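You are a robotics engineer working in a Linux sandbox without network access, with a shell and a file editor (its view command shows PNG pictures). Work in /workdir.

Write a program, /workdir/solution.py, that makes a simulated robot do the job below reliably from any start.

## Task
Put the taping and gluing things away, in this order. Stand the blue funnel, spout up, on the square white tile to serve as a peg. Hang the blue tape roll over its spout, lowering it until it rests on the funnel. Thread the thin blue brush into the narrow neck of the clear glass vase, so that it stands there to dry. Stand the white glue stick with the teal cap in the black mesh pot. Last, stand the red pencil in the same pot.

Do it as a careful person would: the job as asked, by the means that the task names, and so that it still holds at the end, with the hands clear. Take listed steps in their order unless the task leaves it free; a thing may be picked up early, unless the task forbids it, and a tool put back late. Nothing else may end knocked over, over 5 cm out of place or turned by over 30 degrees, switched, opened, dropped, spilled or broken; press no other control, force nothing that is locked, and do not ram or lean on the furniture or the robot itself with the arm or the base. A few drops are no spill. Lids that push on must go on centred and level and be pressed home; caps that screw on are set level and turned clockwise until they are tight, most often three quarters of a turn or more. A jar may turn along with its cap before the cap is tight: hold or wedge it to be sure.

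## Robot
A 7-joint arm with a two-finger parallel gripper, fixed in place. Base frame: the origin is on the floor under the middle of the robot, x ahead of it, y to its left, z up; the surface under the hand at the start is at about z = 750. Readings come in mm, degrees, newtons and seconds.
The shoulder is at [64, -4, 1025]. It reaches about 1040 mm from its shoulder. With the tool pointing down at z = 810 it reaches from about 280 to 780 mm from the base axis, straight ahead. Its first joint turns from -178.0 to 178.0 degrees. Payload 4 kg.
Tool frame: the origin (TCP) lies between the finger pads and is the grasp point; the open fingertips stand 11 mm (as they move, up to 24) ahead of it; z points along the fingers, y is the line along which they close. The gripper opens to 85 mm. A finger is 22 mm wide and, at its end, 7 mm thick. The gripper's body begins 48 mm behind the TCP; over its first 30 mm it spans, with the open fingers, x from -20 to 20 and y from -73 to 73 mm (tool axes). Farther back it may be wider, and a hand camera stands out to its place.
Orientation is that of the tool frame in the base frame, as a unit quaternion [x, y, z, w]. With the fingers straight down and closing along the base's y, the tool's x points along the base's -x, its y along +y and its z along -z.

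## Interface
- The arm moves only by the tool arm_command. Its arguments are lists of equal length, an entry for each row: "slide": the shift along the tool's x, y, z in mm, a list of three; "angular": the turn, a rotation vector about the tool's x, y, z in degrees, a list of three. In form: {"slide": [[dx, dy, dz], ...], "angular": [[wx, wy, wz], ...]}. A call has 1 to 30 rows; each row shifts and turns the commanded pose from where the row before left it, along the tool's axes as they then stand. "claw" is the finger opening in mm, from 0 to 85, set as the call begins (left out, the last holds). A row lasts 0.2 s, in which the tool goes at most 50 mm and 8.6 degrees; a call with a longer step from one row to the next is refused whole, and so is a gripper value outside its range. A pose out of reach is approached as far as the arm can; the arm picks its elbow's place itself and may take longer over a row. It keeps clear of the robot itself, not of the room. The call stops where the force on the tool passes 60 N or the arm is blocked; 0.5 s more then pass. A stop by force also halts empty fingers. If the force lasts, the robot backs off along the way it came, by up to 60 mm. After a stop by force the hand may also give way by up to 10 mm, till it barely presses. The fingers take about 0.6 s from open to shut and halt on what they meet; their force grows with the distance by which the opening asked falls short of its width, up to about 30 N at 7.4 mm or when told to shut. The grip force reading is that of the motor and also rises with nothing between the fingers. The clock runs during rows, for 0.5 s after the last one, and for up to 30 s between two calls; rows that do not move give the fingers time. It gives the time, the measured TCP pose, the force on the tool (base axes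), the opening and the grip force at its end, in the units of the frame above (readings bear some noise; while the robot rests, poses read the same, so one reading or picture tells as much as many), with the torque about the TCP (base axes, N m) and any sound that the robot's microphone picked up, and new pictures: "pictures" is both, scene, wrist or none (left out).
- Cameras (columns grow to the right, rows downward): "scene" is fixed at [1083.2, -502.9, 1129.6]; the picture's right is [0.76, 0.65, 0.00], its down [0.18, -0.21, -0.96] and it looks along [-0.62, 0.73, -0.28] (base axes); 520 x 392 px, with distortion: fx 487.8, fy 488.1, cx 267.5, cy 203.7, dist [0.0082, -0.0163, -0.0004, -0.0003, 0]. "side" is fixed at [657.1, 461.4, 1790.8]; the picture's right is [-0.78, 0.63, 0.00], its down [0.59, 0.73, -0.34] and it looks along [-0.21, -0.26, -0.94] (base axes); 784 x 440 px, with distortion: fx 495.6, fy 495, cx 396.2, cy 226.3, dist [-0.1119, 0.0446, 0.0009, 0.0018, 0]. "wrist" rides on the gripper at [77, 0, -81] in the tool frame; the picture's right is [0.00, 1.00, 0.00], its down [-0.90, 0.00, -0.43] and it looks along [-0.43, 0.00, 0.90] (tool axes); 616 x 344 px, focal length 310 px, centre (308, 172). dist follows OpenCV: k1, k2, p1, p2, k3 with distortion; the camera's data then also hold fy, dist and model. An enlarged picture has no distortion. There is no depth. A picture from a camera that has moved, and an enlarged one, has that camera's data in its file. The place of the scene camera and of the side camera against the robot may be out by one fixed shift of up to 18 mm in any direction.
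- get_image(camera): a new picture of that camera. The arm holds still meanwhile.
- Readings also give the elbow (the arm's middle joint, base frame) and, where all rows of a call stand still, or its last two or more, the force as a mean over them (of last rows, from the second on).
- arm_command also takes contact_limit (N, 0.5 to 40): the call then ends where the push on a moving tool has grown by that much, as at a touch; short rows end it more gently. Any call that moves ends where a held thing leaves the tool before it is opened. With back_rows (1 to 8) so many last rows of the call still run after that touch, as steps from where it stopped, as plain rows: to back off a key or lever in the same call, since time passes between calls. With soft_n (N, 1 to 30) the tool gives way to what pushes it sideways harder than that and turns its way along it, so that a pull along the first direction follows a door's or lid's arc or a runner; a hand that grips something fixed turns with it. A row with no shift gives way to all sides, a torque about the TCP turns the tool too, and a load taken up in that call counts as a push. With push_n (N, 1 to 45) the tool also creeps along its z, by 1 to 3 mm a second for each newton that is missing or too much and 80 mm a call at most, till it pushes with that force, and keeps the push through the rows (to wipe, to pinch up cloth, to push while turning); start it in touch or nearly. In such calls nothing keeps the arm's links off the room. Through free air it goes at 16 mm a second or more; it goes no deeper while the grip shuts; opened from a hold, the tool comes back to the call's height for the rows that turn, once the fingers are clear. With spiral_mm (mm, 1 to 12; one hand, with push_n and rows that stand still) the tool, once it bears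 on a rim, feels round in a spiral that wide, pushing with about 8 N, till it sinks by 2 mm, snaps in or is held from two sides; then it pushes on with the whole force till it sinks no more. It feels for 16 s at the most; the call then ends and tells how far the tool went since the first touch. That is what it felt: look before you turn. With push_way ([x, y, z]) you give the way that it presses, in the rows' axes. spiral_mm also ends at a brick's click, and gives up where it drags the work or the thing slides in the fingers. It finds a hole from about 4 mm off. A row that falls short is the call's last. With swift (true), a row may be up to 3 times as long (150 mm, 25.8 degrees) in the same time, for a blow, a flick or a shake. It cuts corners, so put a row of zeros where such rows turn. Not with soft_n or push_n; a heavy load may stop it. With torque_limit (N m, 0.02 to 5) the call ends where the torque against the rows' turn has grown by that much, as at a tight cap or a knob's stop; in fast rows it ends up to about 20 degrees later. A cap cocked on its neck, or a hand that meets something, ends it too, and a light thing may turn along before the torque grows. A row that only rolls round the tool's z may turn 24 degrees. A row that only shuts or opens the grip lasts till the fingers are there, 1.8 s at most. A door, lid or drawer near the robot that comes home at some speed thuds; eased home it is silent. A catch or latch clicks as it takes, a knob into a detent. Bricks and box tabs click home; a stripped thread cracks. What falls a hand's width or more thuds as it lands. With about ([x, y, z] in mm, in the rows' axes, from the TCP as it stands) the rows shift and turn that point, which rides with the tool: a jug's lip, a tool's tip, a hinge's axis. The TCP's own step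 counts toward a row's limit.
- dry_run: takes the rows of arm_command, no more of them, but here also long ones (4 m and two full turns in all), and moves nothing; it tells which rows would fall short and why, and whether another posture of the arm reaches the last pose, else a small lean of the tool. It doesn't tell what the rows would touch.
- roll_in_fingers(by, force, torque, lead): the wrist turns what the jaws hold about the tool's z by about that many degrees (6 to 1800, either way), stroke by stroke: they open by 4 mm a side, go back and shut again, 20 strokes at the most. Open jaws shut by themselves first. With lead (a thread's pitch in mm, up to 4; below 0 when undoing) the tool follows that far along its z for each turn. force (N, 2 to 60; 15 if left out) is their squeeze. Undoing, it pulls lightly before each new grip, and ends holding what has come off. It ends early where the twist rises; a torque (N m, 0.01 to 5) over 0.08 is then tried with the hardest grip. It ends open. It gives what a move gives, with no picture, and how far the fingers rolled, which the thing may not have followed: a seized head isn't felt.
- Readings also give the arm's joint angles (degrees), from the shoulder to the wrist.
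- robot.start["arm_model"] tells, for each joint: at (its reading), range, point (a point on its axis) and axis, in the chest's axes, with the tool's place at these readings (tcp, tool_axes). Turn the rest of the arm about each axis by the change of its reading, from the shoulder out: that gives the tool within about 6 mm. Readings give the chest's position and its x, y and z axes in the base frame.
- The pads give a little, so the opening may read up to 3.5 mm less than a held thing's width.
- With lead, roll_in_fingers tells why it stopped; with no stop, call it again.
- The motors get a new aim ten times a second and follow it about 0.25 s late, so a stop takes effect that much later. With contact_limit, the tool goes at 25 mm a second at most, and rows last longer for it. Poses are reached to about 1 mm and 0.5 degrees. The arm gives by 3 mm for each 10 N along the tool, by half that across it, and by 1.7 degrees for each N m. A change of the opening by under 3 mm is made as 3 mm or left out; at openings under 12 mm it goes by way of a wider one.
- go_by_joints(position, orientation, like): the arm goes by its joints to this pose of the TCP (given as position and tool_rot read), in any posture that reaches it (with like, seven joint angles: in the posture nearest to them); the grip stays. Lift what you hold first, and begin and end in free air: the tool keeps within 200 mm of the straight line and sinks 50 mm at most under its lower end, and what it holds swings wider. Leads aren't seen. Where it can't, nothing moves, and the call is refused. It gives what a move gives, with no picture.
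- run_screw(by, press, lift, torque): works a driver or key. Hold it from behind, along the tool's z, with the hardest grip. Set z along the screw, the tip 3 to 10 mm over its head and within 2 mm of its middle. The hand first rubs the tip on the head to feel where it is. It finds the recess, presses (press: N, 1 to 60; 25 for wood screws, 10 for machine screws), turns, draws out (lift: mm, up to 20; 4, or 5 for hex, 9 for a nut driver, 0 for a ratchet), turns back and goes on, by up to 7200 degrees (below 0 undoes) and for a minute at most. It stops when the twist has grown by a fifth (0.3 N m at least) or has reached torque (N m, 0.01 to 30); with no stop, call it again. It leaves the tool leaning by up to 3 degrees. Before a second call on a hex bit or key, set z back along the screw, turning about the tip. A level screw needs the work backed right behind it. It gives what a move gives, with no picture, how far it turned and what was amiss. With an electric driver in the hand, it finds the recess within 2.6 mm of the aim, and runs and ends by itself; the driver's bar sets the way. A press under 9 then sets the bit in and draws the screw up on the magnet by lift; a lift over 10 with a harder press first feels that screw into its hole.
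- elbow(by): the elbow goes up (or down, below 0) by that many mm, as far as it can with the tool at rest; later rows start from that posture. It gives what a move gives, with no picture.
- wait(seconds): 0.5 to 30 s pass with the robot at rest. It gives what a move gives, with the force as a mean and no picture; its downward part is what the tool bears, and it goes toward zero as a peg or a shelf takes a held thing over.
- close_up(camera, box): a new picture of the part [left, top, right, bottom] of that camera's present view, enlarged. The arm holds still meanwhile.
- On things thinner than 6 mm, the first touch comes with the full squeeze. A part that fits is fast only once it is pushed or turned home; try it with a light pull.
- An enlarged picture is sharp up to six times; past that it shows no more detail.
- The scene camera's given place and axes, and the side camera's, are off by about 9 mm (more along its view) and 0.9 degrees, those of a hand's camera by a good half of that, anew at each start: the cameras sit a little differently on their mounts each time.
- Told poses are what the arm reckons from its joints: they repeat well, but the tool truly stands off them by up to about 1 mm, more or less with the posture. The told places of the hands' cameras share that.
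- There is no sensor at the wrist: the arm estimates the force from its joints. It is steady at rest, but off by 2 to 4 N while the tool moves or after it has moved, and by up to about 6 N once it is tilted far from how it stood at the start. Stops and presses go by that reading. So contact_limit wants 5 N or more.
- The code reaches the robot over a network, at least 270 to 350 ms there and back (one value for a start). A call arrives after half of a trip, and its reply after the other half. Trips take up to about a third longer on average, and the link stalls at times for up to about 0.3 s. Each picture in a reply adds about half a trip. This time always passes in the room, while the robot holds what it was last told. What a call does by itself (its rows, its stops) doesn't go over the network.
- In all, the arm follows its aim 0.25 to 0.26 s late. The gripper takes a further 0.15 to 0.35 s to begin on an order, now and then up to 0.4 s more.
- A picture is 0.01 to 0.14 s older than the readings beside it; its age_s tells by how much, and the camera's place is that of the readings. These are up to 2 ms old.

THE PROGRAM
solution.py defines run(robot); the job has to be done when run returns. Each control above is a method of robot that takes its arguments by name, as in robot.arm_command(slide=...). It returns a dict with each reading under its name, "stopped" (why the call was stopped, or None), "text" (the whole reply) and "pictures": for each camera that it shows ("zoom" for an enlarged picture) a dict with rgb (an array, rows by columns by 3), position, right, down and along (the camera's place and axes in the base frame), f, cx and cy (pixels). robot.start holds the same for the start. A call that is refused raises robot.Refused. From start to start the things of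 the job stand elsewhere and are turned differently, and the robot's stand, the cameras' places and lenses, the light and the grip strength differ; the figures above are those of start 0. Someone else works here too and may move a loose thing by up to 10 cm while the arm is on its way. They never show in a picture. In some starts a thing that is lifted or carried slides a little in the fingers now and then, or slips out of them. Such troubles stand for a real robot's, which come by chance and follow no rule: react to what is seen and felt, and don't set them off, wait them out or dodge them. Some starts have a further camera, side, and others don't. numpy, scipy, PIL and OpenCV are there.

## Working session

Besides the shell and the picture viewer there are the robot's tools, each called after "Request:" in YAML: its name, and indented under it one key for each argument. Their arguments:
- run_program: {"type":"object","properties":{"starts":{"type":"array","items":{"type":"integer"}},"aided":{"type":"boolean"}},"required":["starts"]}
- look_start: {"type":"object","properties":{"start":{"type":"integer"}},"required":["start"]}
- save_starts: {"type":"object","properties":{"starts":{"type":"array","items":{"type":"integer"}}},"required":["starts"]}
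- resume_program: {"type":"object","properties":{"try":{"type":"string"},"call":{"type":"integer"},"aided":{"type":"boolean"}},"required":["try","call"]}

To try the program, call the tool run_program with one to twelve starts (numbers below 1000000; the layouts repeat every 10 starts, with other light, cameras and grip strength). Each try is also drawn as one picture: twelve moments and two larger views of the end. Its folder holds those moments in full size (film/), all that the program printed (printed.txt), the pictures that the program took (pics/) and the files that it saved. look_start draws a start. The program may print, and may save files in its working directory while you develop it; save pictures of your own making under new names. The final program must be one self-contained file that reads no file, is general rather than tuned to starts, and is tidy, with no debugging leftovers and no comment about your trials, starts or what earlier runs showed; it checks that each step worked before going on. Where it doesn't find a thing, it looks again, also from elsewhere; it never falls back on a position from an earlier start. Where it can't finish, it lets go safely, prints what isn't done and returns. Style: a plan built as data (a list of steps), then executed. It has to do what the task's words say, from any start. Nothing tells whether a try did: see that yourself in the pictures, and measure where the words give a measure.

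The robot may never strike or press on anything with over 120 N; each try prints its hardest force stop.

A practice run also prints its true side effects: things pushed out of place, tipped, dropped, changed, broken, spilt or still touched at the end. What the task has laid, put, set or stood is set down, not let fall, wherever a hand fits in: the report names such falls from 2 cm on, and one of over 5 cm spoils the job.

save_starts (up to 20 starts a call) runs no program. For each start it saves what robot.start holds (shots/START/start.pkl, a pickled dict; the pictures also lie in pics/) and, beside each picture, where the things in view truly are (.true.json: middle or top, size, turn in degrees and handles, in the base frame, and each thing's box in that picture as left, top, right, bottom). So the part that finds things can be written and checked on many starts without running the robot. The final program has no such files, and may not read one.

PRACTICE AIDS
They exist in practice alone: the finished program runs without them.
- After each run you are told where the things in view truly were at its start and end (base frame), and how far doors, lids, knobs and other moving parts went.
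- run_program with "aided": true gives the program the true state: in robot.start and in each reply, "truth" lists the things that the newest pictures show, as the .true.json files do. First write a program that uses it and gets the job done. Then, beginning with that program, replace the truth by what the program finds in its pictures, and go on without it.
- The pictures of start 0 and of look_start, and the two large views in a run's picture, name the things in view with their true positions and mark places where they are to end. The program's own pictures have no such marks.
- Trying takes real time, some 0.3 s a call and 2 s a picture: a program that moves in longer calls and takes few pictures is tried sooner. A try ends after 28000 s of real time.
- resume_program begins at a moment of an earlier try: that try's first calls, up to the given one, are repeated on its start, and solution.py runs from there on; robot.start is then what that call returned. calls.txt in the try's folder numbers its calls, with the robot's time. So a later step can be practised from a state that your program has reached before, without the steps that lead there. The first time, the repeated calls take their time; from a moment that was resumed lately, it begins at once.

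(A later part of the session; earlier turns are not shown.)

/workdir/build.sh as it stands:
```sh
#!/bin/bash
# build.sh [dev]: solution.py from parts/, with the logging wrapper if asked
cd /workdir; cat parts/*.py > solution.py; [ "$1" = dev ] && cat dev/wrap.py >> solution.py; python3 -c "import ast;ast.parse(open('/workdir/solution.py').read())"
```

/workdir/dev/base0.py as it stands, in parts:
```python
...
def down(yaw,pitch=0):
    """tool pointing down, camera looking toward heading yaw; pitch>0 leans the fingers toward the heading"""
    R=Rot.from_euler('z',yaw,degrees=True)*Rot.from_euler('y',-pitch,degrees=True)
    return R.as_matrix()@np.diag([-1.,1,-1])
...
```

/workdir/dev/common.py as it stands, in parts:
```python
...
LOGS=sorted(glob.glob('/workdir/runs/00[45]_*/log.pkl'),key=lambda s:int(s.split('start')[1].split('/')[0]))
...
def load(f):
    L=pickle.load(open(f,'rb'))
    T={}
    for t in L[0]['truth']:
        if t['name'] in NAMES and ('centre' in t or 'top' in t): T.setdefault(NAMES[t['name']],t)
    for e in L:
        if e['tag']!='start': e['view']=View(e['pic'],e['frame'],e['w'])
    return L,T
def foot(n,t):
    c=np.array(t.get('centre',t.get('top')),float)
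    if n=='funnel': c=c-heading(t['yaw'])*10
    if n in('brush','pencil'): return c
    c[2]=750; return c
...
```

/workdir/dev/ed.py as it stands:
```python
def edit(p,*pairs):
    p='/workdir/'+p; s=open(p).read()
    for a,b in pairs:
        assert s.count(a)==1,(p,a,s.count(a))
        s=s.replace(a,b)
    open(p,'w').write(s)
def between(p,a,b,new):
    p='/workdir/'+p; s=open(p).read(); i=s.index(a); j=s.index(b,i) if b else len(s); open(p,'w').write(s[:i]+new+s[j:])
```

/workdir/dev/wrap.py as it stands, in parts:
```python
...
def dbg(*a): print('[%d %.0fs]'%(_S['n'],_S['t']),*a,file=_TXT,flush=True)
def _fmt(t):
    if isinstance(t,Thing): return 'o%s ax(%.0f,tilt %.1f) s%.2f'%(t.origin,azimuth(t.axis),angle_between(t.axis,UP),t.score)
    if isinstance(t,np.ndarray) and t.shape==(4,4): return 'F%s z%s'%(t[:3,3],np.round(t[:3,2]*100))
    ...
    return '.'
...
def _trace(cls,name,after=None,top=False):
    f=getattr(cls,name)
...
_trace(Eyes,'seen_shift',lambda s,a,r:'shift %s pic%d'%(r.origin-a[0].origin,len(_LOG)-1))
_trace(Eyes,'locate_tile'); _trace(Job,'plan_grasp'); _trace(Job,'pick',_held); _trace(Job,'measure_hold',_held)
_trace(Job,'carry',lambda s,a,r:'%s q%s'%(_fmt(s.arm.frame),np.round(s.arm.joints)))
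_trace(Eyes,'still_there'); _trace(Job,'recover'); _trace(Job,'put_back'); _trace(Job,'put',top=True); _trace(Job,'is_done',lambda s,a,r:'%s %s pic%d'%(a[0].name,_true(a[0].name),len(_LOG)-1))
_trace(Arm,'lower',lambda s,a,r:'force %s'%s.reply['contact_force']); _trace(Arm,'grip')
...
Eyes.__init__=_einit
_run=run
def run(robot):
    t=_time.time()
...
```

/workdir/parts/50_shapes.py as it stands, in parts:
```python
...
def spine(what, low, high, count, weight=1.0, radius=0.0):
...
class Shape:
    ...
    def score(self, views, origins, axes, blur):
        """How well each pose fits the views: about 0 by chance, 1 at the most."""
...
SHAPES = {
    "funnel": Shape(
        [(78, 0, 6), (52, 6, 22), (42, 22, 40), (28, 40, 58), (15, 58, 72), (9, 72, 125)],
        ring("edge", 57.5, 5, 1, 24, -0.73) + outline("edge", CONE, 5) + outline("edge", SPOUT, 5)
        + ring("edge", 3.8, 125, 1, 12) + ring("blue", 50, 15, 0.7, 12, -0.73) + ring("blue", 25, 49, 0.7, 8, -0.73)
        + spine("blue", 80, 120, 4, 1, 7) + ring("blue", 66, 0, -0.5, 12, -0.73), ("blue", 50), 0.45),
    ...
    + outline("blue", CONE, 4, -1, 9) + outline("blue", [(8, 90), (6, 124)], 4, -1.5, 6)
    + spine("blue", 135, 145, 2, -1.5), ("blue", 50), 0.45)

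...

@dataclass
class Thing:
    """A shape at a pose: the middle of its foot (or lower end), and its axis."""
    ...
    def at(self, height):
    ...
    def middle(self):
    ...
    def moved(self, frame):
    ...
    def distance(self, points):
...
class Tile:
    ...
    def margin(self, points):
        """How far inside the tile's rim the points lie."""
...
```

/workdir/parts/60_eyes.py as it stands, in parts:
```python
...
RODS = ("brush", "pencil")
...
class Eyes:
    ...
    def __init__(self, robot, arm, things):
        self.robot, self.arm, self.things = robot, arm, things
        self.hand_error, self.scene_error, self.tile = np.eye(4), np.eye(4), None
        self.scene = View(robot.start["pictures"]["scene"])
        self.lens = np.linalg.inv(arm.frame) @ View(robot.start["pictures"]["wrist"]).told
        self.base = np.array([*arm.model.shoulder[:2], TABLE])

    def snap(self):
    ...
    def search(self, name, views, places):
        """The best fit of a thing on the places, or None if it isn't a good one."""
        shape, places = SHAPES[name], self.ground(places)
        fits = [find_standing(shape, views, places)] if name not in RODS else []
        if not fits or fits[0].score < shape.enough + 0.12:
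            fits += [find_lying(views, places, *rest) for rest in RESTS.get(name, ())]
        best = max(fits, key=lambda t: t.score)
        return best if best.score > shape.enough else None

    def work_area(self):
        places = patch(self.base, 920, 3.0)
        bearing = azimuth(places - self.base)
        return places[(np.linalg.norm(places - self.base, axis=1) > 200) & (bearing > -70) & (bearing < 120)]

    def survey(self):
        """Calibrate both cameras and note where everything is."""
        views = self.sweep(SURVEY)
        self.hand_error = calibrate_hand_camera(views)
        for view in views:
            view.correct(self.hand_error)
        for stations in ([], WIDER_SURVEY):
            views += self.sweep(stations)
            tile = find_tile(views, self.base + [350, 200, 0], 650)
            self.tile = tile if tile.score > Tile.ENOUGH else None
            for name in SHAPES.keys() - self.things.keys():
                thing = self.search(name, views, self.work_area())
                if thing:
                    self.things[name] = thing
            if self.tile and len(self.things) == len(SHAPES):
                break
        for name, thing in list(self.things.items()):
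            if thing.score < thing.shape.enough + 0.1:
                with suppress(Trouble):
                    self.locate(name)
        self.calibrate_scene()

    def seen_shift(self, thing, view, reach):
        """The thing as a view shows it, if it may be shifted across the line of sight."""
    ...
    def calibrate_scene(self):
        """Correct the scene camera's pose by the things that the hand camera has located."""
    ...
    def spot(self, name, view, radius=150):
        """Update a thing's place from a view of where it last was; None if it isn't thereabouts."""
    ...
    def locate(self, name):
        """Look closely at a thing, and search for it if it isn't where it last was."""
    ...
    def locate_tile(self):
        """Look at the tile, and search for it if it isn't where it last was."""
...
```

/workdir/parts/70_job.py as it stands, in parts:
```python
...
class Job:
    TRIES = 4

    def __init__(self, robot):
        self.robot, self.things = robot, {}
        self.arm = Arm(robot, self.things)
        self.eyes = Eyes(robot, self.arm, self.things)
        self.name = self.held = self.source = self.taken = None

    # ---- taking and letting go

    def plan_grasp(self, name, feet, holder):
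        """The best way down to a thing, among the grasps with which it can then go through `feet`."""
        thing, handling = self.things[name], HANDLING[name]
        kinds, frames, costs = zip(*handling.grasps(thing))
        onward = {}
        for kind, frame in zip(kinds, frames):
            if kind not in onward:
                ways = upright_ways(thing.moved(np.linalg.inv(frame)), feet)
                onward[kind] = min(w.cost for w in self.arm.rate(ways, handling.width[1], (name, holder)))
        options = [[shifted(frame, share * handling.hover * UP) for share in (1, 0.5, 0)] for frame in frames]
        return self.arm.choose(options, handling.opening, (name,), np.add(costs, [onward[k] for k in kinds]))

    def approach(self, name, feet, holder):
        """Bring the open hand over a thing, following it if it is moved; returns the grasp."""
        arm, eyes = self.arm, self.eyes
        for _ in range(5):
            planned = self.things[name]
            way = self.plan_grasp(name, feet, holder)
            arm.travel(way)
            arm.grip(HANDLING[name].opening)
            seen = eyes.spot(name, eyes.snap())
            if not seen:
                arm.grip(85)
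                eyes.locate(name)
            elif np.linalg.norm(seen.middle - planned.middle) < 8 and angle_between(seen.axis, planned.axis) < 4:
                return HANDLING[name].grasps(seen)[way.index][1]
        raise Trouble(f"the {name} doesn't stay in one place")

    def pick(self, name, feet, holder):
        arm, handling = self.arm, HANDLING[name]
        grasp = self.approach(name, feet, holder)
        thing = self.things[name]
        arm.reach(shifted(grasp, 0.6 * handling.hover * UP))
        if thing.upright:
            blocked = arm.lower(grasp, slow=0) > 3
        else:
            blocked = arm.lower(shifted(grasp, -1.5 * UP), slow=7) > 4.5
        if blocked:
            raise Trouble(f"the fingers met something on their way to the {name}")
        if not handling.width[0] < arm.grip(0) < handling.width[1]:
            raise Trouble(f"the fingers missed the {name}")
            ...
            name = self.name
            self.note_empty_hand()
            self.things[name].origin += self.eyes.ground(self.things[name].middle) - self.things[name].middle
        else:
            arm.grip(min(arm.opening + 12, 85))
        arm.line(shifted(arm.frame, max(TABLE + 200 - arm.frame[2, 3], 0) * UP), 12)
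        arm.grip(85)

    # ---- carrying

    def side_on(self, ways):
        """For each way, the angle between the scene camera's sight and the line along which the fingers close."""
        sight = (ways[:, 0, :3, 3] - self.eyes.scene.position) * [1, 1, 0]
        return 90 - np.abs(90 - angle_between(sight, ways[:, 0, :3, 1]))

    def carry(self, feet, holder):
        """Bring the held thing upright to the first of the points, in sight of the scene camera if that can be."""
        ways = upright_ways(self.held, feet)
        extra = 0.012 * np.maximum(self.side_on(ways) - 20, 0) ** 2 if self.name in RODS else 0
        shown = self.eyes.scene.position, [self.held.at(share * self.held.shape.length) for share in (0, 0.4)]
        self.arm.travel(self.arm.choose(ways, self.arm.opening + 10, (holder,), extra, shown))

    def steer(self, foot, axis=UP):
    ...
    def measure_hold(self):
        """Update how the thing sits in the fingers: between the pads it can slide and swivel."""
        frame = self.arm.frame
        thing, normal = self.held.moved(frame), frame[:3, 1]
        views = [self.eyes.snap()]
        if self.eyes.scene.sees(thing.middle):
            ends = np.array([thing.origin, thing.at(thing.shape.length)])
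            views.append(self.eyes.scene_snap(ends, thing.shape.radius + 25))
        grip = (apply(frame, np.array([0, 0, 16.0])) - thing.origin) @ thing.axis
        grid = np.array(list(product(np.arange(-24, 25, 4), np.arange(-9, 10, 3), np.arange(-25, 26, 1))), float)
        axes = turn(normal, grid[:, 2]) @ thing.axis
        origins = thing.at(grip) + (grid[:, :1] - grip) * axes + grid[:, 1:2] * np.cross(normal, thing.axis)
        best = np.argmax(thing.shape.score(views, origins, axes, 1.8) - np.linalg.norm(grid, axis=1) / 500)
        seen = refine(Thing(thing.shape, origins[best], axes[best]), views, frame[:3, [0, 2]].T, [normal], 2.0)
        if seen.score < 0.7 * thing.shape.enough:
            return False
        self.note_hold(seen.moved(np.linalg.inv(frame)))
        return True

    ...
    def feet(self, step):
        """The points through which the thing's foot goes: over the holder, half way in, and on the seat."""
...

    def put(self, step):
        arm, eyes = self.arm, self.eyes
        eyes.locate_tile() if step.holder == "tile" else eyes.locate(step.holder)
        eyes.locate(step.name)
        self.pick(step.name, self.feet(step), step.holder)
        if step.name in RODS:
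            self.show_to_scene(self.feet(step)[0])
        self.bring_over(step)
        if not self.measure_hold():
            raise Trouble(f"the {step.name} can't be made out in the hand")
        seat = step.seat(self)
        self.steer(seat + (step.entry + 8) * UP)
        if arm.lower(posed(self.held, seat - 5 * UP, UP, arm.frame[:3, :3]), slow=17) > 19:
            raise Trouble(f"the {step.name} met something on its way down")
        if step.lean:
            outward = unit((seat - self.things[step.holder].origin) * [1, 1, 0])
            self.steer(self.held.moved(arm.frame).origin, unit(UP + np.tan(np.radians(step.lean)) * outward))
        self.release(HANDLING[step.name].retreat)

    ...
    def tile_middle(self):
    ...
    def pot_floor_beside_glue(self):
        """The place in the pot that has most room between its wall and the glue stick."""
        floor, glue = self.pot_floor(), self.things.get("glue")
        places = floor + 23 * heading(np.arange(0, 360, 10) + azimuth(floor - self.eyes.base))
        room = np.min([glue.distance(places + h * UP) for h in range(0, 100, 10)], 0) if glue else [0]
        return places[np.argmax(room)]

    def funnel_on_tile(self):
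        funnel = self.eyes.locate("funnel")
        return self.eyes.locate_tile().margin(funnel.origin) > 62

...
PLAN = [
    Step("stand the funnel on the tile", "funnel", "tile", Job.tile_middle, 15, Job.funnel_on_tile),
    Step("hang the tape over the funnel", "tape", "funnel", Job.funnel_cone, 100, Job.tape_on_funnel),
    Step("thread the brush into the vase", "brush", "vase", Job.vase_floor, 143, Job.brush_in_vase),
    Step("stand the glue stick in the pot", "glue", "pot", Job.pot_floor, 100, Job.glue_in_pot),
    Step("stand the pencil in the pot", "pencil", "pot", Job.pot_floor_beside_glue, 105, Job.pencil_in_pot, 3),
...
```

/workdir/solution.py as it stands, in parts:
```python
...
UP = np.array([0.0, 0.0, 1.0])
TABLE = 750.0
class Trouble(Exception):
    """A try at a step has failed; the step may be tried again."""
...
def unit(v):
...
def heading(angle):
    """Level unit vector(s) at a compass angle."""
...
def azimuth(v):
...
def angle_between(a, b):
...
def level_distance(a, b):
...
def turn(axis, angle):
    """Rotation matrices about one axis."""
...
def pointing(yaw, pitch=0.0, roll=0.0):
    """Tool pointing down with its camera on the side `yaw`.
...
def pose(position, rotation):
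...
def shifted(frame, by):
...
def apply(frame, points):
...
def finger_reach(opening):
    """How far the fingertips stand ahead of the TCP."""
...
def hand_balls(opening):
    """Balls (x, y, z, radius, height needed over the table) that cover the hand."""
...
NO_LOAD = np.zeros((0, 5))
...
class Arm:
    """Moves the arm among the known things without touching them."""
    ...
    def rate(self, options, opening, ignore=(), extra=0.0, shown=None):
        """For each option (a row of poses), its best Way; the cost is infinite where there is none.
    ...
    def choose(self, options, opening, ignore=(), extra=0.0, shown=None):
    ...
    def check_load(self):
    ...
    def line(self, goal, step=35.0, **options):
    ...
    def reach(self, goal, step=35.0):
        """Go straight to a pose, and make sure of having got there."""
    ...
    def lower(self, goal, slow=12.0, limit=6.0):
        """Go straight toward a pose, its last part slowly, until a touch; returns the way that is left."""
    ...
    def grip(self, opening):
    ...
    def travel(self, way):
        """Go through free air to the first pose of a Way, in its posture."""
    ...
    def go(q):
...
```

```bash
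cd /workdir && python3 - <<'EOF'
exec(open('dev/ed.py').read())
edit('parts/50_shapes.py',('''+ spine("blue", 135, 145, 2, -1.5), ("blue", 50), 0.45)''','''+ spine("blue", 135, 145, 2, -1.5), ("blue", 50), 0.56)'''))
p='parts/60_eyes.py'
between(p,"        best = max(fits","    def work_area",'''        best = max(fits, key=lambda t: t.score - t.shape.enough)
        return best if best.score > best.shape.enough else None

''')
edit(p,("""        self.calibrate_scene()

""","""        self.homes = {name: self.ground(thing.middle) for name, thing in self.things.items()}
        self.calibrate_scene()

"""),("self.hand_error, self.scene_error, self.tile = np.eye(4), np.eye(4), None","self.hand_error, self.scene_error, self.tile, self.homes = np.eye(4), np.eye(4), None, {}"))
EOF
cat > parts/65_grasps.py <<'EOF'
# ---------------------------------------------------------------- grasps
# Each function lists ways to take a thing as (kind, tool pose, cost). Grasps of one
# kind hold the thing alike, so they leave the same choices for setting it down.

def top_grasps(thing, height):
    """From above, with the TCP on an upright thing's axis."""
    return [(pitch, pose(thing.at(height), pointing(yaw, pitch)), 0.25 * abs(pitch))
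            for pitch in (-15, 0, 12, 24, 34) for yaw in range(0, 360, 15)]


def wall_grasps(thing):
    """By the top of a ring's wall, the hand leaning along the wall so that a peg can pass beside it."""
    grasps, tilt = [], Rotation.align_vectors(thing.axis, UP)[0].as_matrix()
    for side, yaw in product((-90, 90), range(0, 360, 12)):
        rotation, spoke = tilt @ pointing(yaw, 40), tilt @ heading(yaw + side)
        corner = thing.at(thing.shape.length - 9.5) + 46.5 * spoke
        grasps.append((side, pose(corner - rotation @ [-11, 0, finger_reach(18)], rotation), -40 * spoke[2]))
    return grasps


def lying_grasps(thing, bare, radius):
    """Across a lying thing, fingertips on the ground, leaving its first `bare` mm free."""
    grasps, level = [], heading(azimuth(thing.axis))
    across, start, ground = np.cross(UP, level), thing.at(bare), thing.at(thing.shape.length)[2] - radius
    tips = np.array(list(product((-11, 11), (-radius - 7, radius + 7), [finger_reach(2 * radius)])))
    for side, lean, roll in product((0, 180), (-12, -6, 0, 8, 18, 30, 42), (0, -5, 5, -9, 9, -13, 13)):
        rotation = pointing(azimuth(level) + side, lean if side else -lean, roll)
        corners = tips @ rotation.T
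        height = ground - corners[:, 2].min()
        position = start - level * (corners @ level).min()
        position = position + across * (height - ground - radius) * (rotation[:, 2] @ across) / rotation[2, 2]
        cost = 0.3 * abs(lean) + 0.18 * roll ** 2 + 8 * bool(side)
        grasps.append(((side, lean), pose([*position[:2], height], rotation), cost))
    return grasps


@dataclass
class Handling:
    """How a thing is taken and let go."""
    standing: object    # gives its grasps when it stands
    lying: tuple        # when it lies: how much of it the fingers leave free, and its radius where they hold it
    opening: float      # of the fingers on the way to it
    width: tuple        # what the opening reads when it is held
    gap: float          # by how much the fingers open to let it go
    retreat: tuple      # then the hand's moves, each as (up, back along the tool)

    def grasps(self, thing):
        return self.standing(thing) if thing.upright else lying_grasps(thing, *self.lying)


HANDLING = {
    "funnel": Handling(lambda t: top_grasps(t, 104), (88, 5.5), 48, (8, 22), 30, ((60, 0),)),
    "tape": Handling(wall_grasps, None, 42, (11, 25), 7, ((25, 0), (0, 70))),
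    "brush": Handling(None, (146, 5), 26, (3, 12), 18, ((0, 60),)),
    "glue": Handling(lambda t: top_grasps(t, 101), (66, 12.5), 52, (19, 29), 8, ((45, 0),)),
    "pencil": Handling(None, (128, 4), 26, (3, 11), 34, ((0, 60), (60, 0))),
}


def load_balls(held):
    """Balls that cover a held thing, in the form of hand_balls."""
    balls = []
    across = unit(np.cross(held.axis, [0, 1, 0]))
    for radius, low, high in held.shape.solid:
        for height in np.linspace(low, high, int((high - low) / 15) + 2):
            if radius < 20:
                balls.append((*held.at(height), radius, radius))
            else:
                balls += [(*(held.at(height) + (radius - 8) * turn(held.axis, a) @ across), 10, 10)
                          for a in range(0, 360, 30)]
    return np.array(balls)


def posed(held, foot, axis, rotation):
    """The tool pose nearest to `rotation` that has the held thing along an axis with its foot at a point."""
    righting = Rotation.align_vectors(axis, rotation @ held.axis)[0].as_matrix()
    return pose(foot - righting @ rotation @ held.origin, righting @ rotation)


def turned_ways(rotation, anchor, points):
    """For each turn of the hand about the vertical, the poses that take a point of the tool through the points."""
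    return np.array([[pose(point - r @ anchor, r) for point in points]
                     for r in turn(UP, np.arange(0, 360, 10)) @ rotation])


def upright_ways(held, feet):
    return turned_ways(posed(held, feet[0], UP, np.eye(3))[:3, :3], held.origin, feet)


EOF
python3 - <<'EOF'
exec(open('/workdir/dev/ed.py').read())
p='parts/70_job.py'
between(p,"@dataclass\nclass Handling","@dataclass\nclass Step","")
edit(p,("    TRIES = 4\n","    TRIES, HOVER, LIFT = 5, 72.0, 60.0\n"))
between(p,"    def plan_grasp(","    # ---- carrying",'''    def plan_grasp(self, name, feet, holder):
        """The best way down to a thing, and whether that grasp can then take its foot through `feet`."""
        thing, handling = self.things[name], HANDLING[name]
        kinds, frames, costs = zip(*handling.grasps(thing))
        onward = {}
        for kind, frame in zip(kinds, frames):
            if kind not in onward:
                ways = upright_ways(thing.moved(np.linalg.inv(frame)), feet)
                onward[kind] = min(w.cost for w in self.arm.rate(ways, handling.width[1], (name, holder)))
        options = [[shifted(frame, share * self.HOVER * UP) for share in (1, 0.5, 0)] for frame in frames]
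        way = self.arm.choose(options, handling.opening, (name,), np.add(costs, [min(onward[k], 500) for k in kinds]))
        return way, np.isfinite(onward[kinds[way.index]])

    def has_moved(self, name):
        """Whether a look from where the hand is shows the thing away from its known place."""
        known = self.things[name]
        seen = self.eyes.spot(name, self.eyes.snap())
        return seen and (level_distance(seen.middle, known.middle) > 9 or angle_between(seen.axis, known.axis) > 5)

    def approach(self, name, feet, holder):
        """Bring the open fingers around a thing, following it if it is moved; returns as plan_grasp does."""
        arm, handling = self.arm, HANDLING[name]
        for _ in range(6):
            way, leads_on = self.plan_grasp(name, feet, holder)
            arm.travel(way)
            arm.grip(handling.opening)
            if self.has_moved(name):
                continue
            thing = self.things[name]
            grasp = handling.grasps(thing)[way.index][1]
            arm.reach(shifted(grasp, 0.6 * self.HOVER * UP))
            if thing.upright:
                blocked = arm.lower(grasp, slow=0) > 4
            else:
                blocked = arm.lower(shifted(grasp, -1.5 * UP), slow=7) > 16
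            if not blocked and not self.has_moved(name):
                self.things[name] = thing
                return leads_on
            arm.line(shifted(grasp, self.HOVER * UP), 12)
            arm.grip(85)
            self.eyes.locate(name)
        raise Trouble(f"the fingers can't get around the {name}")

    def pick(self, name, feet, holder):
        """Take a thing and lift it; returns whether the grasp can take it through `feet`."""
        arm, handling = self.arm, HANDLING[name]
        leads_on = self.approach(name, feet, holder)
        if not handling.width[0] < arm.grip(0) < handling.width[1]:
            raise Trouble(f"the fingers missed the {name}")
        self.name, self.source, self.taken = name, self.things.pop(name), arm.frame
        held = self.source.moved(np.linalg.inv(arm.frame))
        if name != "tape":
            held.origin[1], held.axis = 0, unit(held.axis * [1, 0, 1])
        self.note_hold(held)
        arm.reach(shifted(arm.frame, self.LIFT * UP), 15)
        return leads_on

    def note_hold(self, held):
        self.held = held
        self.arm.load, self.arm.least_opening = load_balls(held), HANDLING[self.name].width[0]

    def note_empty_hand(self):
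        self.things[self.name] = self.held.moved(self.arm.frame)
        self.name, self.held, self.arm.load = None, None, NO_LOAD

    def release(self, gap, retreat):
        arm = self.arm
        arm.grip(arm.opening + gap)
        self.note_empty_hand()
        for up, back in retreat:
            arm.line(shifted(arm.frame, up * UP - back * arm.frame[:3, 2]), 12)
        arm.grip(85)

    def free_places(self, name):
        """Where things stood or lay at the start and nothing is now, the handiest place first."""
        places = [*self.eyes.homes.values(), *([self.tile_middle()] if name == "funnel" and self.eyes.tile else [])]
        room = min(SHAPES[name].length / 2, 80) + 25
        others = [thing for other, thing in self.things.items() if other != name]
        free = [p for p in places if all(thing.distance(p + 5 * UP) > room for thing in others)]
        return sorted(free, key=lambda p: abs(level_distance(p, self.eyes.base) - 460))[:3]

    def set_aside(self):
        """Set the held thing down on a free place: on its foot if that can be, else lying as it was taken."""
        arm, held = self.arm, self.held
        lying = posed(held, self.source.origin, self.source.axis, self.taken[:3, :3])
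        under = np.array([*self.source.middle[:2], self.eyes.ground(self.source.middle)[2]])
        attitudes = [(posed(held, UP, UP, np.eye(3))[:3, :3], held.origin)] if self.name not in RODS else []
        for rotation, anchor in [*attitudes, (lying[:3, :3], apply(np.linalg.inv(lying), under))]:
            for place in [*self.free_places(self.name), under]:
                ways = turned_ways(rotation, anchor, [place + self.LIFT * UP, place])
                way = min(arm.rate(ways, arm.opening + 30), key=lambda w: w.cost)
                if way.cost < 80:
                    arm.travel(way)
                    arm.lower(shifted(way.frames[-1], -5 * UP), slow=17)
                    return self.release(24, ((40, 30),))
        raise Trouble(f"there is no place to set the {self.name} down")

    def recover(self):
        """After a failed try, leave the hand empty and clear of everything."""
        arm = self.arm
        if self.held and arm.opening >= arm.least_opening:
            with suppress(Trouble):
                lowest = apply(arm.frame, arm.load[:, :3])[:, 2].min()
                arm.line(shifted(arm.frame, max(TABLE + 175 - lowest, 0) * UP), 10)
                return self.set_aside()
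        if self.held and arm.opening >= arm.least_opening:
            with suppress(Trouble):
                arm.lower(shifted(arm.frame, (TABLE - arm.frame[2, 3]) * UP), slow=0)
        if self.held:
            name = self.name
            self.note_empty_hand()
            self.things[name].origin += self.eyes.ground(self.things[name].middle) - self.things[name].middle
        arm.grip(min(arm.opening + 14, 85))
        arm.line(shifted(arm.frame, max(TABLE + 200 - arm.frame[2, 3], 0) * UP), 12)
        arm.grip(85)

''')
edit(p,('''        extra = 0.012 * np.maximum(self.side_on(ways) - 20, 0) ** 2 if self.name in RODS else 0
        shown = self.eyes.scene.position, [self.held.at(share * self.held.shape.length) for share in (0, 0.4)]
        self.arm.travel(self.arm.choose(ways, self.arm.opening + 10, (holder,), extra, shown))
''','''        extra, shown = 0, None
        if self.name in RODS:
            extra = 0.012 * np.maximum(self.side_on(ways) - 20, 0) ** 2
            shown = self.eyes.scene.position, [self.held.at(share * self.held.shape.length) for share in (0, 0.4)]
        self.arm.travel(self.arm.choose(ways, self.arm.opening + HANDLING[self.name].gap, (holder,), extra, shown))
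'''),
('''"""Bring the held thing upright to the first of the points, in sight of the scene camera if that can be."""''','''"""Bring the held thing upright to the first of the points; a rod is turned to face the scene camera."""'''),
('''        self.note_hold(seen.moved(np.linalg.inv(frame)))
''','''        if seen.score > thing.shape.score(views, thing.origin[None], thing.axis, 0.45)[0] + 0.06:
            self.note_hold(seen.moved(np.linalg.inv(frame)))
'''),
("        if seen.score < 0.7 * thing.shape.enough:","        if seen.score < 0.6 * thing.shape.enough:"),
('''    def put(self, step):
        arm, eyes = self.arm, self.eyes
        eyes.locate_tile() if step.holder == "tile" else eyes.locate(step.holder)
        eyes.locate(step.name)
        self.pick(step.name, self.feet(step), step.holder)
''','''    def take(self, step):
        """Pick the thing up so that it can go to its seat; one that lies awkwardly is first set down better."""
        for _ in range(3):
            thing = self.eyes.locate(step.name)
            if step.name == "glue" and not thing.upright:
                place = (self.free_places(step.name) or [self.eyes.ground(thing.middle)])[0]
                self.pick(step.name, [place + self.LIFT * UP, place], None)
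            elif self.pick(step.name, self.feet(step), step.holder):
                return
            self.set_aside()
        raise Trouble(f"no grasp of the {step.name} reaches the {step.holder}")

    def put(self, step):
        arm, handling = self.arm, HANDLING[step.name]
        if step.holder == "tile":
            self.eyes.locate_tile()
        elif not self.eyes.locate(step.holder).upright:
            raise Trouble(f"the {step.holder} doesn't stand")
        self.take(step)
'''),
("slow=17) > 19:","slow=17) > 25:"),
("self.release(HANDLING[step.name].retreat)","self.release(handling.gap, handling.retreat)"),
("        return self.eyes.locate_tile().margin(funnel.origin) > 62","        return funnel.upright and self.eyes.locate_tile().margin(funnel.origin) > 62"),
("Job.tile_middle, 15,","Job.tile_middle, 35,"),
('''        room = np.min([glue.distance(places + h * UP) for h in range(0, 100, 10)], 0) if glue else [0]
        return places[np.argmax(room)]
''','''        room = np.min([glue.distance(places + h * UP) for h in range(0, 100, 10)], 0) if glue else 0
        return places[np.argmax(room - 0.05 * np.linalg.norm(places - self.eyes.base, axis=1))]
'''),
("places = floor + 23 * heading(np.arange(0, 360, 10) + azimuth(floor - self.eyes.base))","places = floor + 24 * heading(np.arange(0, 360, 10))"))

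p='dev/wrap.py'
edit(p,("_trace(Job,'put_back');","_trace(Job,'set_aside'); _trace(Job,'has_moved');"),
("_trace(Job,'plan_grasp');","_trace(Job,'plan_grasp',lambda s,a,r:'%s %s'%(_fmt(r[0]),r[1]));"),
("_run=run\n",'''_DROP=__DROP__
if _DROP:
    _rng=np.random.default_rng(sum(map(ord,_os.getcwd()))*7+len(_os.getcwd())); _dropped={}; _fo=Arm.follow
    def _follow(s,frames,**k):
        j=_S['job']
        if j.name in _DROP and len(s.load) and _dropped.get(j.name,0)<1 and len(frames)>2 and (_rng.random()<0.4 or 'contact_limit' in k):
            _dropped[j.name]=1; n=int(_rng.integers(1,max(2,len(frames)//(3 if 'contact_limit' in k else 1))))
            _fo(s,frames[:n],**k); load=s.load; s.load=NO_LOAD
            dbg('   INJECT drop',j.name,s.frame[:3,3]); _fo(s,frames[n:n+5],claw=s.opening+14); s.load=load; s.grip(0); s.check_load()
            return None
        return _fo(s,frames,**k)
    Arm.follow=_follow
_run=run
'''))
open('/workdir/build.sh','w').write('''#!/bin/bash
# build.sh [dev ["'funnel','glue'"]]: solution.py from parts/, with the logging wrapper (and forced drops) if asked
cd /workdir; cat parts/*.py > solution.py; [ "$1" = dev ] && sed "s/__DROP__/[$2]/" dev/wrap.py >> solution.py; python3 -c "import ast;ast.parse(open('/workdir/solution.py').read())"
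''')
EOF
cat > dev/plan.py <<'EOF'
# offline feasibility of grasps for the 10 layouts, and for fallen things
exec(open('/workdir/dev/common.py').read())
import json
def world(s):
    st=pickle.load(open(f'/workdir/shots/{s}/start.pkl','rb'))
    class R: start=st
    j=Job(R); L,T=load([f for f in LOGS if f.endswith(f'start{s}/log.pkl')][0])
    for n,t in T.items():
        c=foot(n,t)
        if n=='tile': j.eyes.tile=Tile(np.array([*c[:2],758.]),45,1)
        elif n in RODS: a=heading(t['yaw']); j.things[n]=Thing(SHAPES[n],c-a*SHAPES[n].length/2,a)
        else: j.things[n]=Thing(SHAPES[n],c)
    j.eyes.homes={n:j.eyes.ground(t.middle) for n,t in j.things.items()}
    return j
if __name__=='__main__':
  for s in range(10):
    j=world(s); out=[]
    for st in PLAN:
        t0=time.time()
        try:
            w,ok=j.plan_grasp(st.name,j.feet(st),st.holder); out.append('%s %s c%.0f%s %.1fs'%(st.name,HANDLING[st.name].grasps(j.things[st.name])[w.index][0],w.cost,'' if ok else ' NO',time.time()-t0))
        except Trouble as e: out.append(st.name+' FAIL')
        j.things[st.name]=Thing(SHAPES[st.name],st.seat(j))
    print(s,' | '.join(out))
EOF
python3 dev/plan.py
```

```text
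0 funnel 0 c3 0.3s | tape -90 c14 0.1s | brush (180, 8) c16 0.5s | glue -15 c8 0.3s | pencil (0, 0) c9 0.5s
1 funnel -15 c7 0.4s | tape 90 c13 0.1s | brush (0, 0) c7 0.5s | glue 24 c11 0.2s | pencil (0, 0) c5 0.5s
2 funnel -15 c10 0.3s | tape 90 c17 0.1s | brush (180, -6) c18 0.4s | glue -15 c12 0.3s | pencil (0, 0) c10 0.5s
3 funnel 12 c6 0.3s | tape 90 c15 0.1s | brush (0, -6) c20 0.4s | glue -15 c8 0.3s | pencil (0, 0) c9 0.5s
4 funnel 0 c6 0.4s | tape -90 c20 0.1s | brush (0, 0) c12 0.5s | glue 0 c9 0.4s | pencil (180, 0) c29 0.5s
5 funnel 0 c5 0.3s | tape 90 c17 0.1s | brush (0, -6) c19 0.5s | glue -15 c7 0.3s | pencil (0, 0) c13 0.5s
6 funnel 0 c5 0.3s | tape 90 c16 0.1s | brush (0, 30) c21 0.6s | glue 0 c4 0.4s | pencil (180, 0) c19 0.5s
7 funnel 0 c6 0.4s | tape -90 c22 0.2s | brush (0, 8) c13 0.5s | glue 12 c15 0.3s | pencil (0, 18) c21 0.5s
8 funnel 0 c3 0.3s | tape -90 c13 0.1s | brush (0, 0) c19 0.6s | glue 0 c5 0.3s | pencil (0, 0) c15 0.5s
9 funnel 0 c4 0.3s | tape -90 c13 0.1s | brush (180, -6) c44 0.5s | glue -15 c8 0.2s | pencil (0, 0) c5 0.5s
```

```bash
cd /workdir && ls && wc -l parts/* && cat build.sh
```

```text
build.sh
dev
parts
parts_v1
pics
runs
shots
solution.py
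start0
v
   98 parts/10_geometry.py
   90 parts/20_kin.py
  213 parts/30_motion.py
  136 parts/40_view.py
  289 parts/50_shapes.py
  177 parts/60_eyes.py
   89 parts/65_grasps.py
  333 parts/70_job.py
 1425 total
#!/bin/bash
# build.sh [dev ["'funnel','glue'"]]: solution.py from parts/, with the logging wrapper (and forced drops) if asked
cd /workdir; cat parts/*.py > solution.py; [ "$1" = dev ] && sed "s/__DROP__/[$2]/" dev/wrap.py >> solution.py; python3 -c "import ast;ast.parse(open('/workdir/solution.py').read())"
```

```bash
cd /workdir && cat parts/70_job.py
```

```text
# ---------------------------------------------------------------- the job

TAPE_SEAT, VASE_FLOOR, POT_FLOOR = 31.0, 10.5, 3.0


@dataclass
class Step:
    words: str
    name: str           # the thing that is put away
    holder: str         # what takes it
    seat: object        # gives the point on which its foot is to rest
    entry: float        # height over the seat at which its foot is just clear of the holder
    check: object       # tells by a fresh look whether the step is done
    lean: float = 0.0   # how far it is leant toward the holder's wall before it is let go


class Job:
    TRIES, HOVER, LIFT = 5, 72.0, 60.0

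    def __init__(self, robot):
        self.robot, self.things = robot, {}
        self.arm = Arm(robot, self.things)
        self.eyes = Eyes(robot, self.arm, self.things)
        self.name = self.held = self.source = self.taken = None

    # ---- taking and letting go

    def plan_grasp(self, name, feet, holder):
        """The best way down to a thing, and whether that grasp can then take its foot through `feet`."""
        thing, handling = self.things[name], HANDLING[name]
        kinds, frames, costs = zip(*handling.grasps(thing))
        onward = {}
        for kind, frame in zip(kinds, frames):
            if kind not in onward:
                ways = upright_ways(thing.moved(np.linalg.inv(frame)), feet)
                onward[kind] = min(w.cost for w in self.arm.rate(ways, handling.width[1], (name, holder)))
        options = [[shifted(frame, share * self.HOVER * UP) for share in (1, 0.5, 0)] for frame in frames]
        way = self.arm.choose(options, handling.opening, (name,), np.add(costs, [min(onward[k], 500) for k in kinds]))
        return way, np.isfinite(onward[kinds[way.index]])

    def has_moved(self, name):
        """Whether a look from where the hand is shows the thing away from its known place."""
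        known = self.things[name]
        seen = self.eyes.spot(name, self.eyes.snap())
        return seen and (level_distance(seen.middle, known.middle) > 9 or angle_between(seen.axis, known.axis) > 5)

    def approach(self, name, feet, holder):
        """Bring the open fingers around a thing, following it if it is moved; returns as plan_grasp does."""
        arm, handling = self.arm, HANDLING[name]
        for _ in range(6):
            way, leads_on = self.plan_grasp(name, feet, holder)
            arm.travel(way)
            arm.grip(handling.opening)
            if self.has_moved(name):
                continue
            thing = self.things[name]
            grasp = handling.grasps(thing)[way.index][1]
            arm.reach(shifted(grasp, 0.6 * self.HOVER * UP))
            if thing.upright:
                blocked = arm.lower(grasp, slow=0) > 4
            else:
                blocked = arm.lower(shifted(grasp, -1.5 * UP), slow=7) > 16
            if not blocked and not self.has_moved(name):
                self.things[name] = thing
                return leads_on
            arm.line(shifted(grasp, self.HOVER * UP), 12)
            arm.grip(85)
            self.eyes.locate(name)
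        raise Trouble(f"the fingers can't get around the {name}")

    def pick(self, name, feet, holder):
        """Take a thing and lift it; returns whether the grasp can take it through `feet`."""
        arm, handling = self.arm, HANDLING[name]
        leads_on = self.approach(name, feet, holder)
        if not handling.width[0] < arm.grip(0) < handling.width[1]:
            raise Trouble(f"the fingers missed the {name}")
        self.name, self.source, self.taken = name, self.things.pop(name), arm.frame
        held = self.source.moved(np.linalg.inv(arm.frame))
        if name != "tape":
            held.origin[1], held.axis = 0, unit(held.axis * [1, 0, 1])
        self.note_hold(held)
        arm.reach(shifted(arm.frame, self.LIFT * UP), 15)
        return leads_on

    def note_hold(self, held):
        self.held = held
        self.arm.load, self.arm.least_opening = load_balls(held), HANDLING[self.name].width[0]

    def note_empty_hand(self):
        self.things[self.name] = self.held.moved(self.arm.frame)
        self.name, self.held, self.arm.load = None, None, NO_LOAD

    def release(self, gap, retreat):
        arm = self.arm
        arm.grip(arm.opening + gap)
        self.note_empty_hand()
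        for up, back in retreat:
            arm.line(shifted(arm.frame, up * UP - back * arm.frame[:3, 2]), 12)
        arm.grip(85)

    def free_places(self, name):
        """Where things stood or lay at the start and nothing is now, the handiest place first."""
        places = [*self.eyes.homes.values(), *([self.tile_middle()] if name == "funnel" and self.eyes.tile else [])]
        room = min(SHAPES[name].length / 2, 80) + 25
        others = [thing for other, thing in self.things.items() if other != name]
        free = [p for p in places if all(thing.distance(p + 5 * UP) > room for thing in others)]
        return sorted(free, key=lambda p: abs(level_distance(p, self.eyes.base) - 460))[:3]

    def set_aside(self):
        """Set the held thing down on a free place: on its foot if that can be, else lying as it was taken."""
        arm, held = self.arm, self.held
        lying = posed(held, self.source.origin, self.source.axis, self.taken[:3, :3])
        under = np.array([*self.source.middle[:2], self.eyes.ground(self.source.middle)[2]])
        attitudes = [(posed(held, UP, UP, np.eye(3))[:3, :3], held.origin)] if self.name not in RODS else []
        for rotation, anchor in [*attitudes, (lying[:3, :3], apply(np.linalg.inv(lying), under))]:
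            for place in [*self.free_places(self.name), under]:
                ways = turned_ways(rotation, anchor, [place + self.LIFT * UP, place])
                way = min(arm.rate(ways, arm.opening + 30), key=lambda w: w.cost)
                if way.cost < 80:
                    arm.travel(way)
                    arm.lower(shifted(way.frames[-1], -5 * UP), slow=17)
                    return self.release(24, ((40, 30),))
        raise Trouble(f"there is no place to set the {self.name} down")

    def recover(self):
        """After a failed try, leave the hand empty and clear of everything."""
        arm = self.arm
        if self.held and arm.opening >= arm.least_opening:
            with suppress(Trouble):
                lowest = apply(arm.frame, arm.load[:, :3])[:, 2].min()
                arm.line(shifted(arm.frame, max(TABLE + 175 - lowest, 0) * UP), 10)
                return self.set_aside()
        if self.held and arm.opening >= arm.least_opening:
            with suppress(Trouble):
                arm.lower(shifted(arm.frame, (TABLE - arm.frame[2, 3]) * UP), slow=0)
        if self.held:
            name = self.name
            self.note_empty_hand()
            self.things[name].origin += self.eyes.ground(self.things[name].middle) - self.things[name].middle
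        arm.grip(min(arm.opening + 14, 85))
        arm.line(shifted(arm.frame, max(TABLE + 200 - arm.frame[2, 3], 0) * UP), 12)
        arm.grip(85)

    # ---- carrying

    def side_on(self, ways):
        """For each way, the angle between the scene camera's sight and the line along which the fingers close."""
        sight = (ways[:, 0, :3, 3] - self.eyes.scene.position) * [1, 1, 0]
        return 90 - np.abs(90 - angle_between(sight, ways[:, 0, :3, 1]))

    def carry(self, feet, holder):
        """Bring the held thing upright to the first of the points; a rod is turned to face the scene camera."""
        ways = upright_ways(self.held, feet)
        extra, shown = 0, None
        if self.name in RODS:
            extra = 0.012 * np.maximum(self.side_on(ways) - 20, 0) ** 2
            shown = self.eyes.scene.position, [self.held.at(share * self.held.shape.length) for share in (0, 0.4)]
        self.arm.travel(self.arm.choose(ways, self.arm.opening + HANDLING[self.name].gap, (holder,), extra, shown))

    def steer(self, foot, axis=UP):
        """Put the held thing's foot at a nearby point."""
        self.arm.reach(posed(self.held, foot, axis, self.arm.frame[:3, :3]), 15)

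    def measure_hold(self):
        """Update how the thing sits in the fingers: between the pads it can slide and swivel."""
        frame = self.arm.frame
        thing, normal = self.held.moved(frame), frame[:3, 1]
        views = [self.eyes.snap()]
        if self.eyes.scene.sees(thing.middle):
            ends = np.array([thing.origin, thing.at(thing.shape.length)])
            views.append(self.eyes.scene_snap(ends, thing.shape.radius + 25))
        grip = (apply(frame, np.array([0, 0, 16.0])) - thing.origin) @ thing.axis
        grid = np.array(list(product(np.arange(-24, 25, 4), np.arange(-9, 10, 3), np.arange(-25, 26, 1))), float)
        axes = turn(normal, grid[:, 2]) @ thing.axis
        origins = thing.at(grip) + (grid[:, :1] - grip) * axes + grid[:, 1:2] * np.cross(normal, thing.axis)
        best = np.argmax(thing.shape.score(views, origins, axes, 1.8) - np.linalg.norm(grid, axis=1) / 500)
        seen = refine(Thing(thing.shape, origins[best], axes[best]), views, frame[:3, [0, 2]].T, [normal], 2.0)
        if seen.score < 0.6 * thing.shape.enough:
            return False
        if seen.score > thing.shape.score(views, thing.origin[None], thing.axis, 0.45)[0] + 0.06:
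            self.note_hold(seen.moved(np.linalg.inv(frame)))
        return True

    def show_to_scene(self, foot):
        """Where the scene camera doesn't see over a holder, measure the hold nearer to the middle of its view."""
        scene = self.eyes.scene
        depth = (foot - scene.position) @ scene.camera[:3, 2]
        inward = unit((scene.position + depth * scene.camera[:3, 2] - foot) * [1, 1, 0])
        room = np.array([[0, 0, -30], [0, 0, 130], *(45 * heading(np.arange(0, 360, 90)))])
        if scene.sees(foot + room).all():
            return
        for shift in (90, 180, 270):
            place = np.array([*(foot + shift * inward)[:2], TABLE + 185])
            if scene.sees(place + room).all() and all(t.distance(place) > 20 for t in self.things.values()):
                self.carry([place], None)
                self.measure_hold()
                return

    # ---- one step

    def feet(self, step):
        """The points through which the thing's foot goes: over the holder, half way in, and on the seat."""
        seat = step.seat(self)
        return [seat + height * UP for height in (step.entry + 25, step.entry / 2, 0)]

    def bring_over(self, step):
        """Carry the held thing over its holder, following the holder if it is moved."""
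        for _ in range(4):
            self.carry(self.feet(step), step.holder)
            if step.holder == "tile" or self.eyes.still_there(step.holder):
                return
            last = self.things[step.holder].origin
            if level_distance(self.eyes.locate(step.holder).origin, last) < 6:
                return self.carry(self.feet(step), step.holder)
        raise Trouble(f"the {step.holder} doesn't stay in one place")

    def take(self, step):
        """Pick the thing up so that it can go to its seat; one that lies awkwardly is first set down better."""
        for _ in range(3):
            thing = self.eyes.locate(step.name)
            if step.name == "glue" and not thing.upright:
                place = (self.free_places(step.name) or [self.eyes.ground(thing.middle)])[0]
                self.pick(step.name, [place + self.LIFT * UP, place], None)
            elif self.pick(step.name, self.feet(step), step.holder):
                return
            self.set_aside()
        raise Trouble(f"no grasp of the {step.name} reaches the {step.holder}")

    def put(self, step):
        arm, handling = self.arm, HANDLING[step.name]
        if step.holder == "tile":
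            self.eyes.locate_tile()
        elif not self.eyes.locate(step.holder).upright:
            raise Trouble(f"the {step.holder} doesn't stand")
        self.take(step)
        if step.name in RODS:
            self.show_to_scene(self.feet(step)[0])
        self.bring_over(step)
        if not self.measure_hold():
            raise Trouble(f"the {step.name} can't be made out in the hand")
        seat = step.seat(self)
        self.steer(seat + (step.entry + 8) * UP)
        if arm.lower(posed(self.held, seat - 5 * UP, UP, arm.frame[:3, :3]), slow=17) > 25:
            raise Trouble(f"the {step.name} met something on its way down")
        if step.lean:
            outward = unit((seat - self.things[step.holder].origin) * [1, 1, 0])
            self.steer(self.held.moved(arm.frame).origin, unit(UP + np.tan(np.radians(step.lean)) * outward))
        self.release(handling.gap, handling.retreat)

    def is_done(self, step):
        try:
            return step.check(self)
        except Trouble:
            return False

    def accomplish(self, step):
        for _ in range(self.TRIES):
            try:
                self.put(step)
            except Trouble as trouble:
                print(f"Trouble while trying to {step.words}: {trouble}.")
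                self.recover()
            if self.is_done(step):
                return True
        return False

    # ---- seats and checks

    def tile_middle(self):
        return self.eyes.tile.centre

    def funnel_cone(self):
        return self.things["funnel"].at(TAPE_SEAT)

    def vase_floor(self):
        return self.things["vase"].at(VASE_FLOOR)

    def pot_floor(self):
        return self.things["pot"].at(POT_FLOOR)

    def pot_floor_beside_glue(self):
        """The place in the pot that has most room between its wall and the glue stick."""
        floor, glue = self.pot_floor(), self.things.get("glue")
        places = floor + 24 * heading(np.arange(0, 360, 10))
        room = np.min([glue.distance(places + h * UP) for h in range(0, 100, 10)], 0) if glue else 0
        return places[np.argmax(room - 0.05 * np.linalg.norm(places - self.eyes.base, axis=1))]

    def funnel_on_tile(self):
        funnel = self.eyes.locate("funnel")
        return funnel.upright and self.eyes.locate_tile().margin(funnel.origin) > 62

    def tape_on_funnel(self):
        seat = self.funnel_cone()
        view = self.eyes.look_at(seat, 280, 20)
        tape = refine(find_standing(SHAPES["tape"], [view], patch(seat, 30, 3.0)), [view], np.eye(3), LEVEL)
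        if tape.score < tape.shape.enough or level_distance(tape.origin, seat) > 15:
            return False
        self.things["tape"] = tape
        return True

    def stands_in(self, name, holder, floor, foot_radius, mouth_radius, slant):
        view = self.eyes.look_at(self.things[holder].at(110), 320, slant)
        seen = self.eyes.spot(holder, view) or self.things[holder]
        thing = find_inside(SHAPES[name], [view], seen, floor, foot_radius, mouth_radius)
        if thing.score < 0.75 * thing.shape.enough:
            return False
        self.things[name] = thing
        return True

    def brush_in_vase(self):
        return self.stands_in("brush", "vase", VASE_FLOOR, 16, 5, 40)

    def glue_in_pot(self):
        return self.stands_in("glue", "pot", POT_FLOOR, 26, 26, 20)

    def pencil_in_pot(self):
        return self.stands_in("pencil", "pot", POT_FLOOR, 34, 34, 35)


PLAN = [
    Step("stand the funnel on the tile", "funnel", "tile", Job.tile_middle, 35, Job.funnel_on_tile),
    Step("hang the tape over the funnel", "tape", "funnel", Job.funnel_cone, 100, Job.tape_on_funnel),
    Step("thread the brush into the vase", "brush", "vase", Job.vase_floor, 143, Job.brush_in_vase),
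    Step("stand the glue stick in the pot", "glue", "pot", Job.pot_floor, 100, Job.glue_in_pot),
    Step("stand the pencil in the pot", "pencil", "pot", Job.pot_floor_beside_glue, 105, Job.pencil_in_pot, 3),
]


def run(robot):
    job = Job(robot)
    job.eyes.survey()
    for step in PLAN:
        print(step.words, job.accomplish(step))
```

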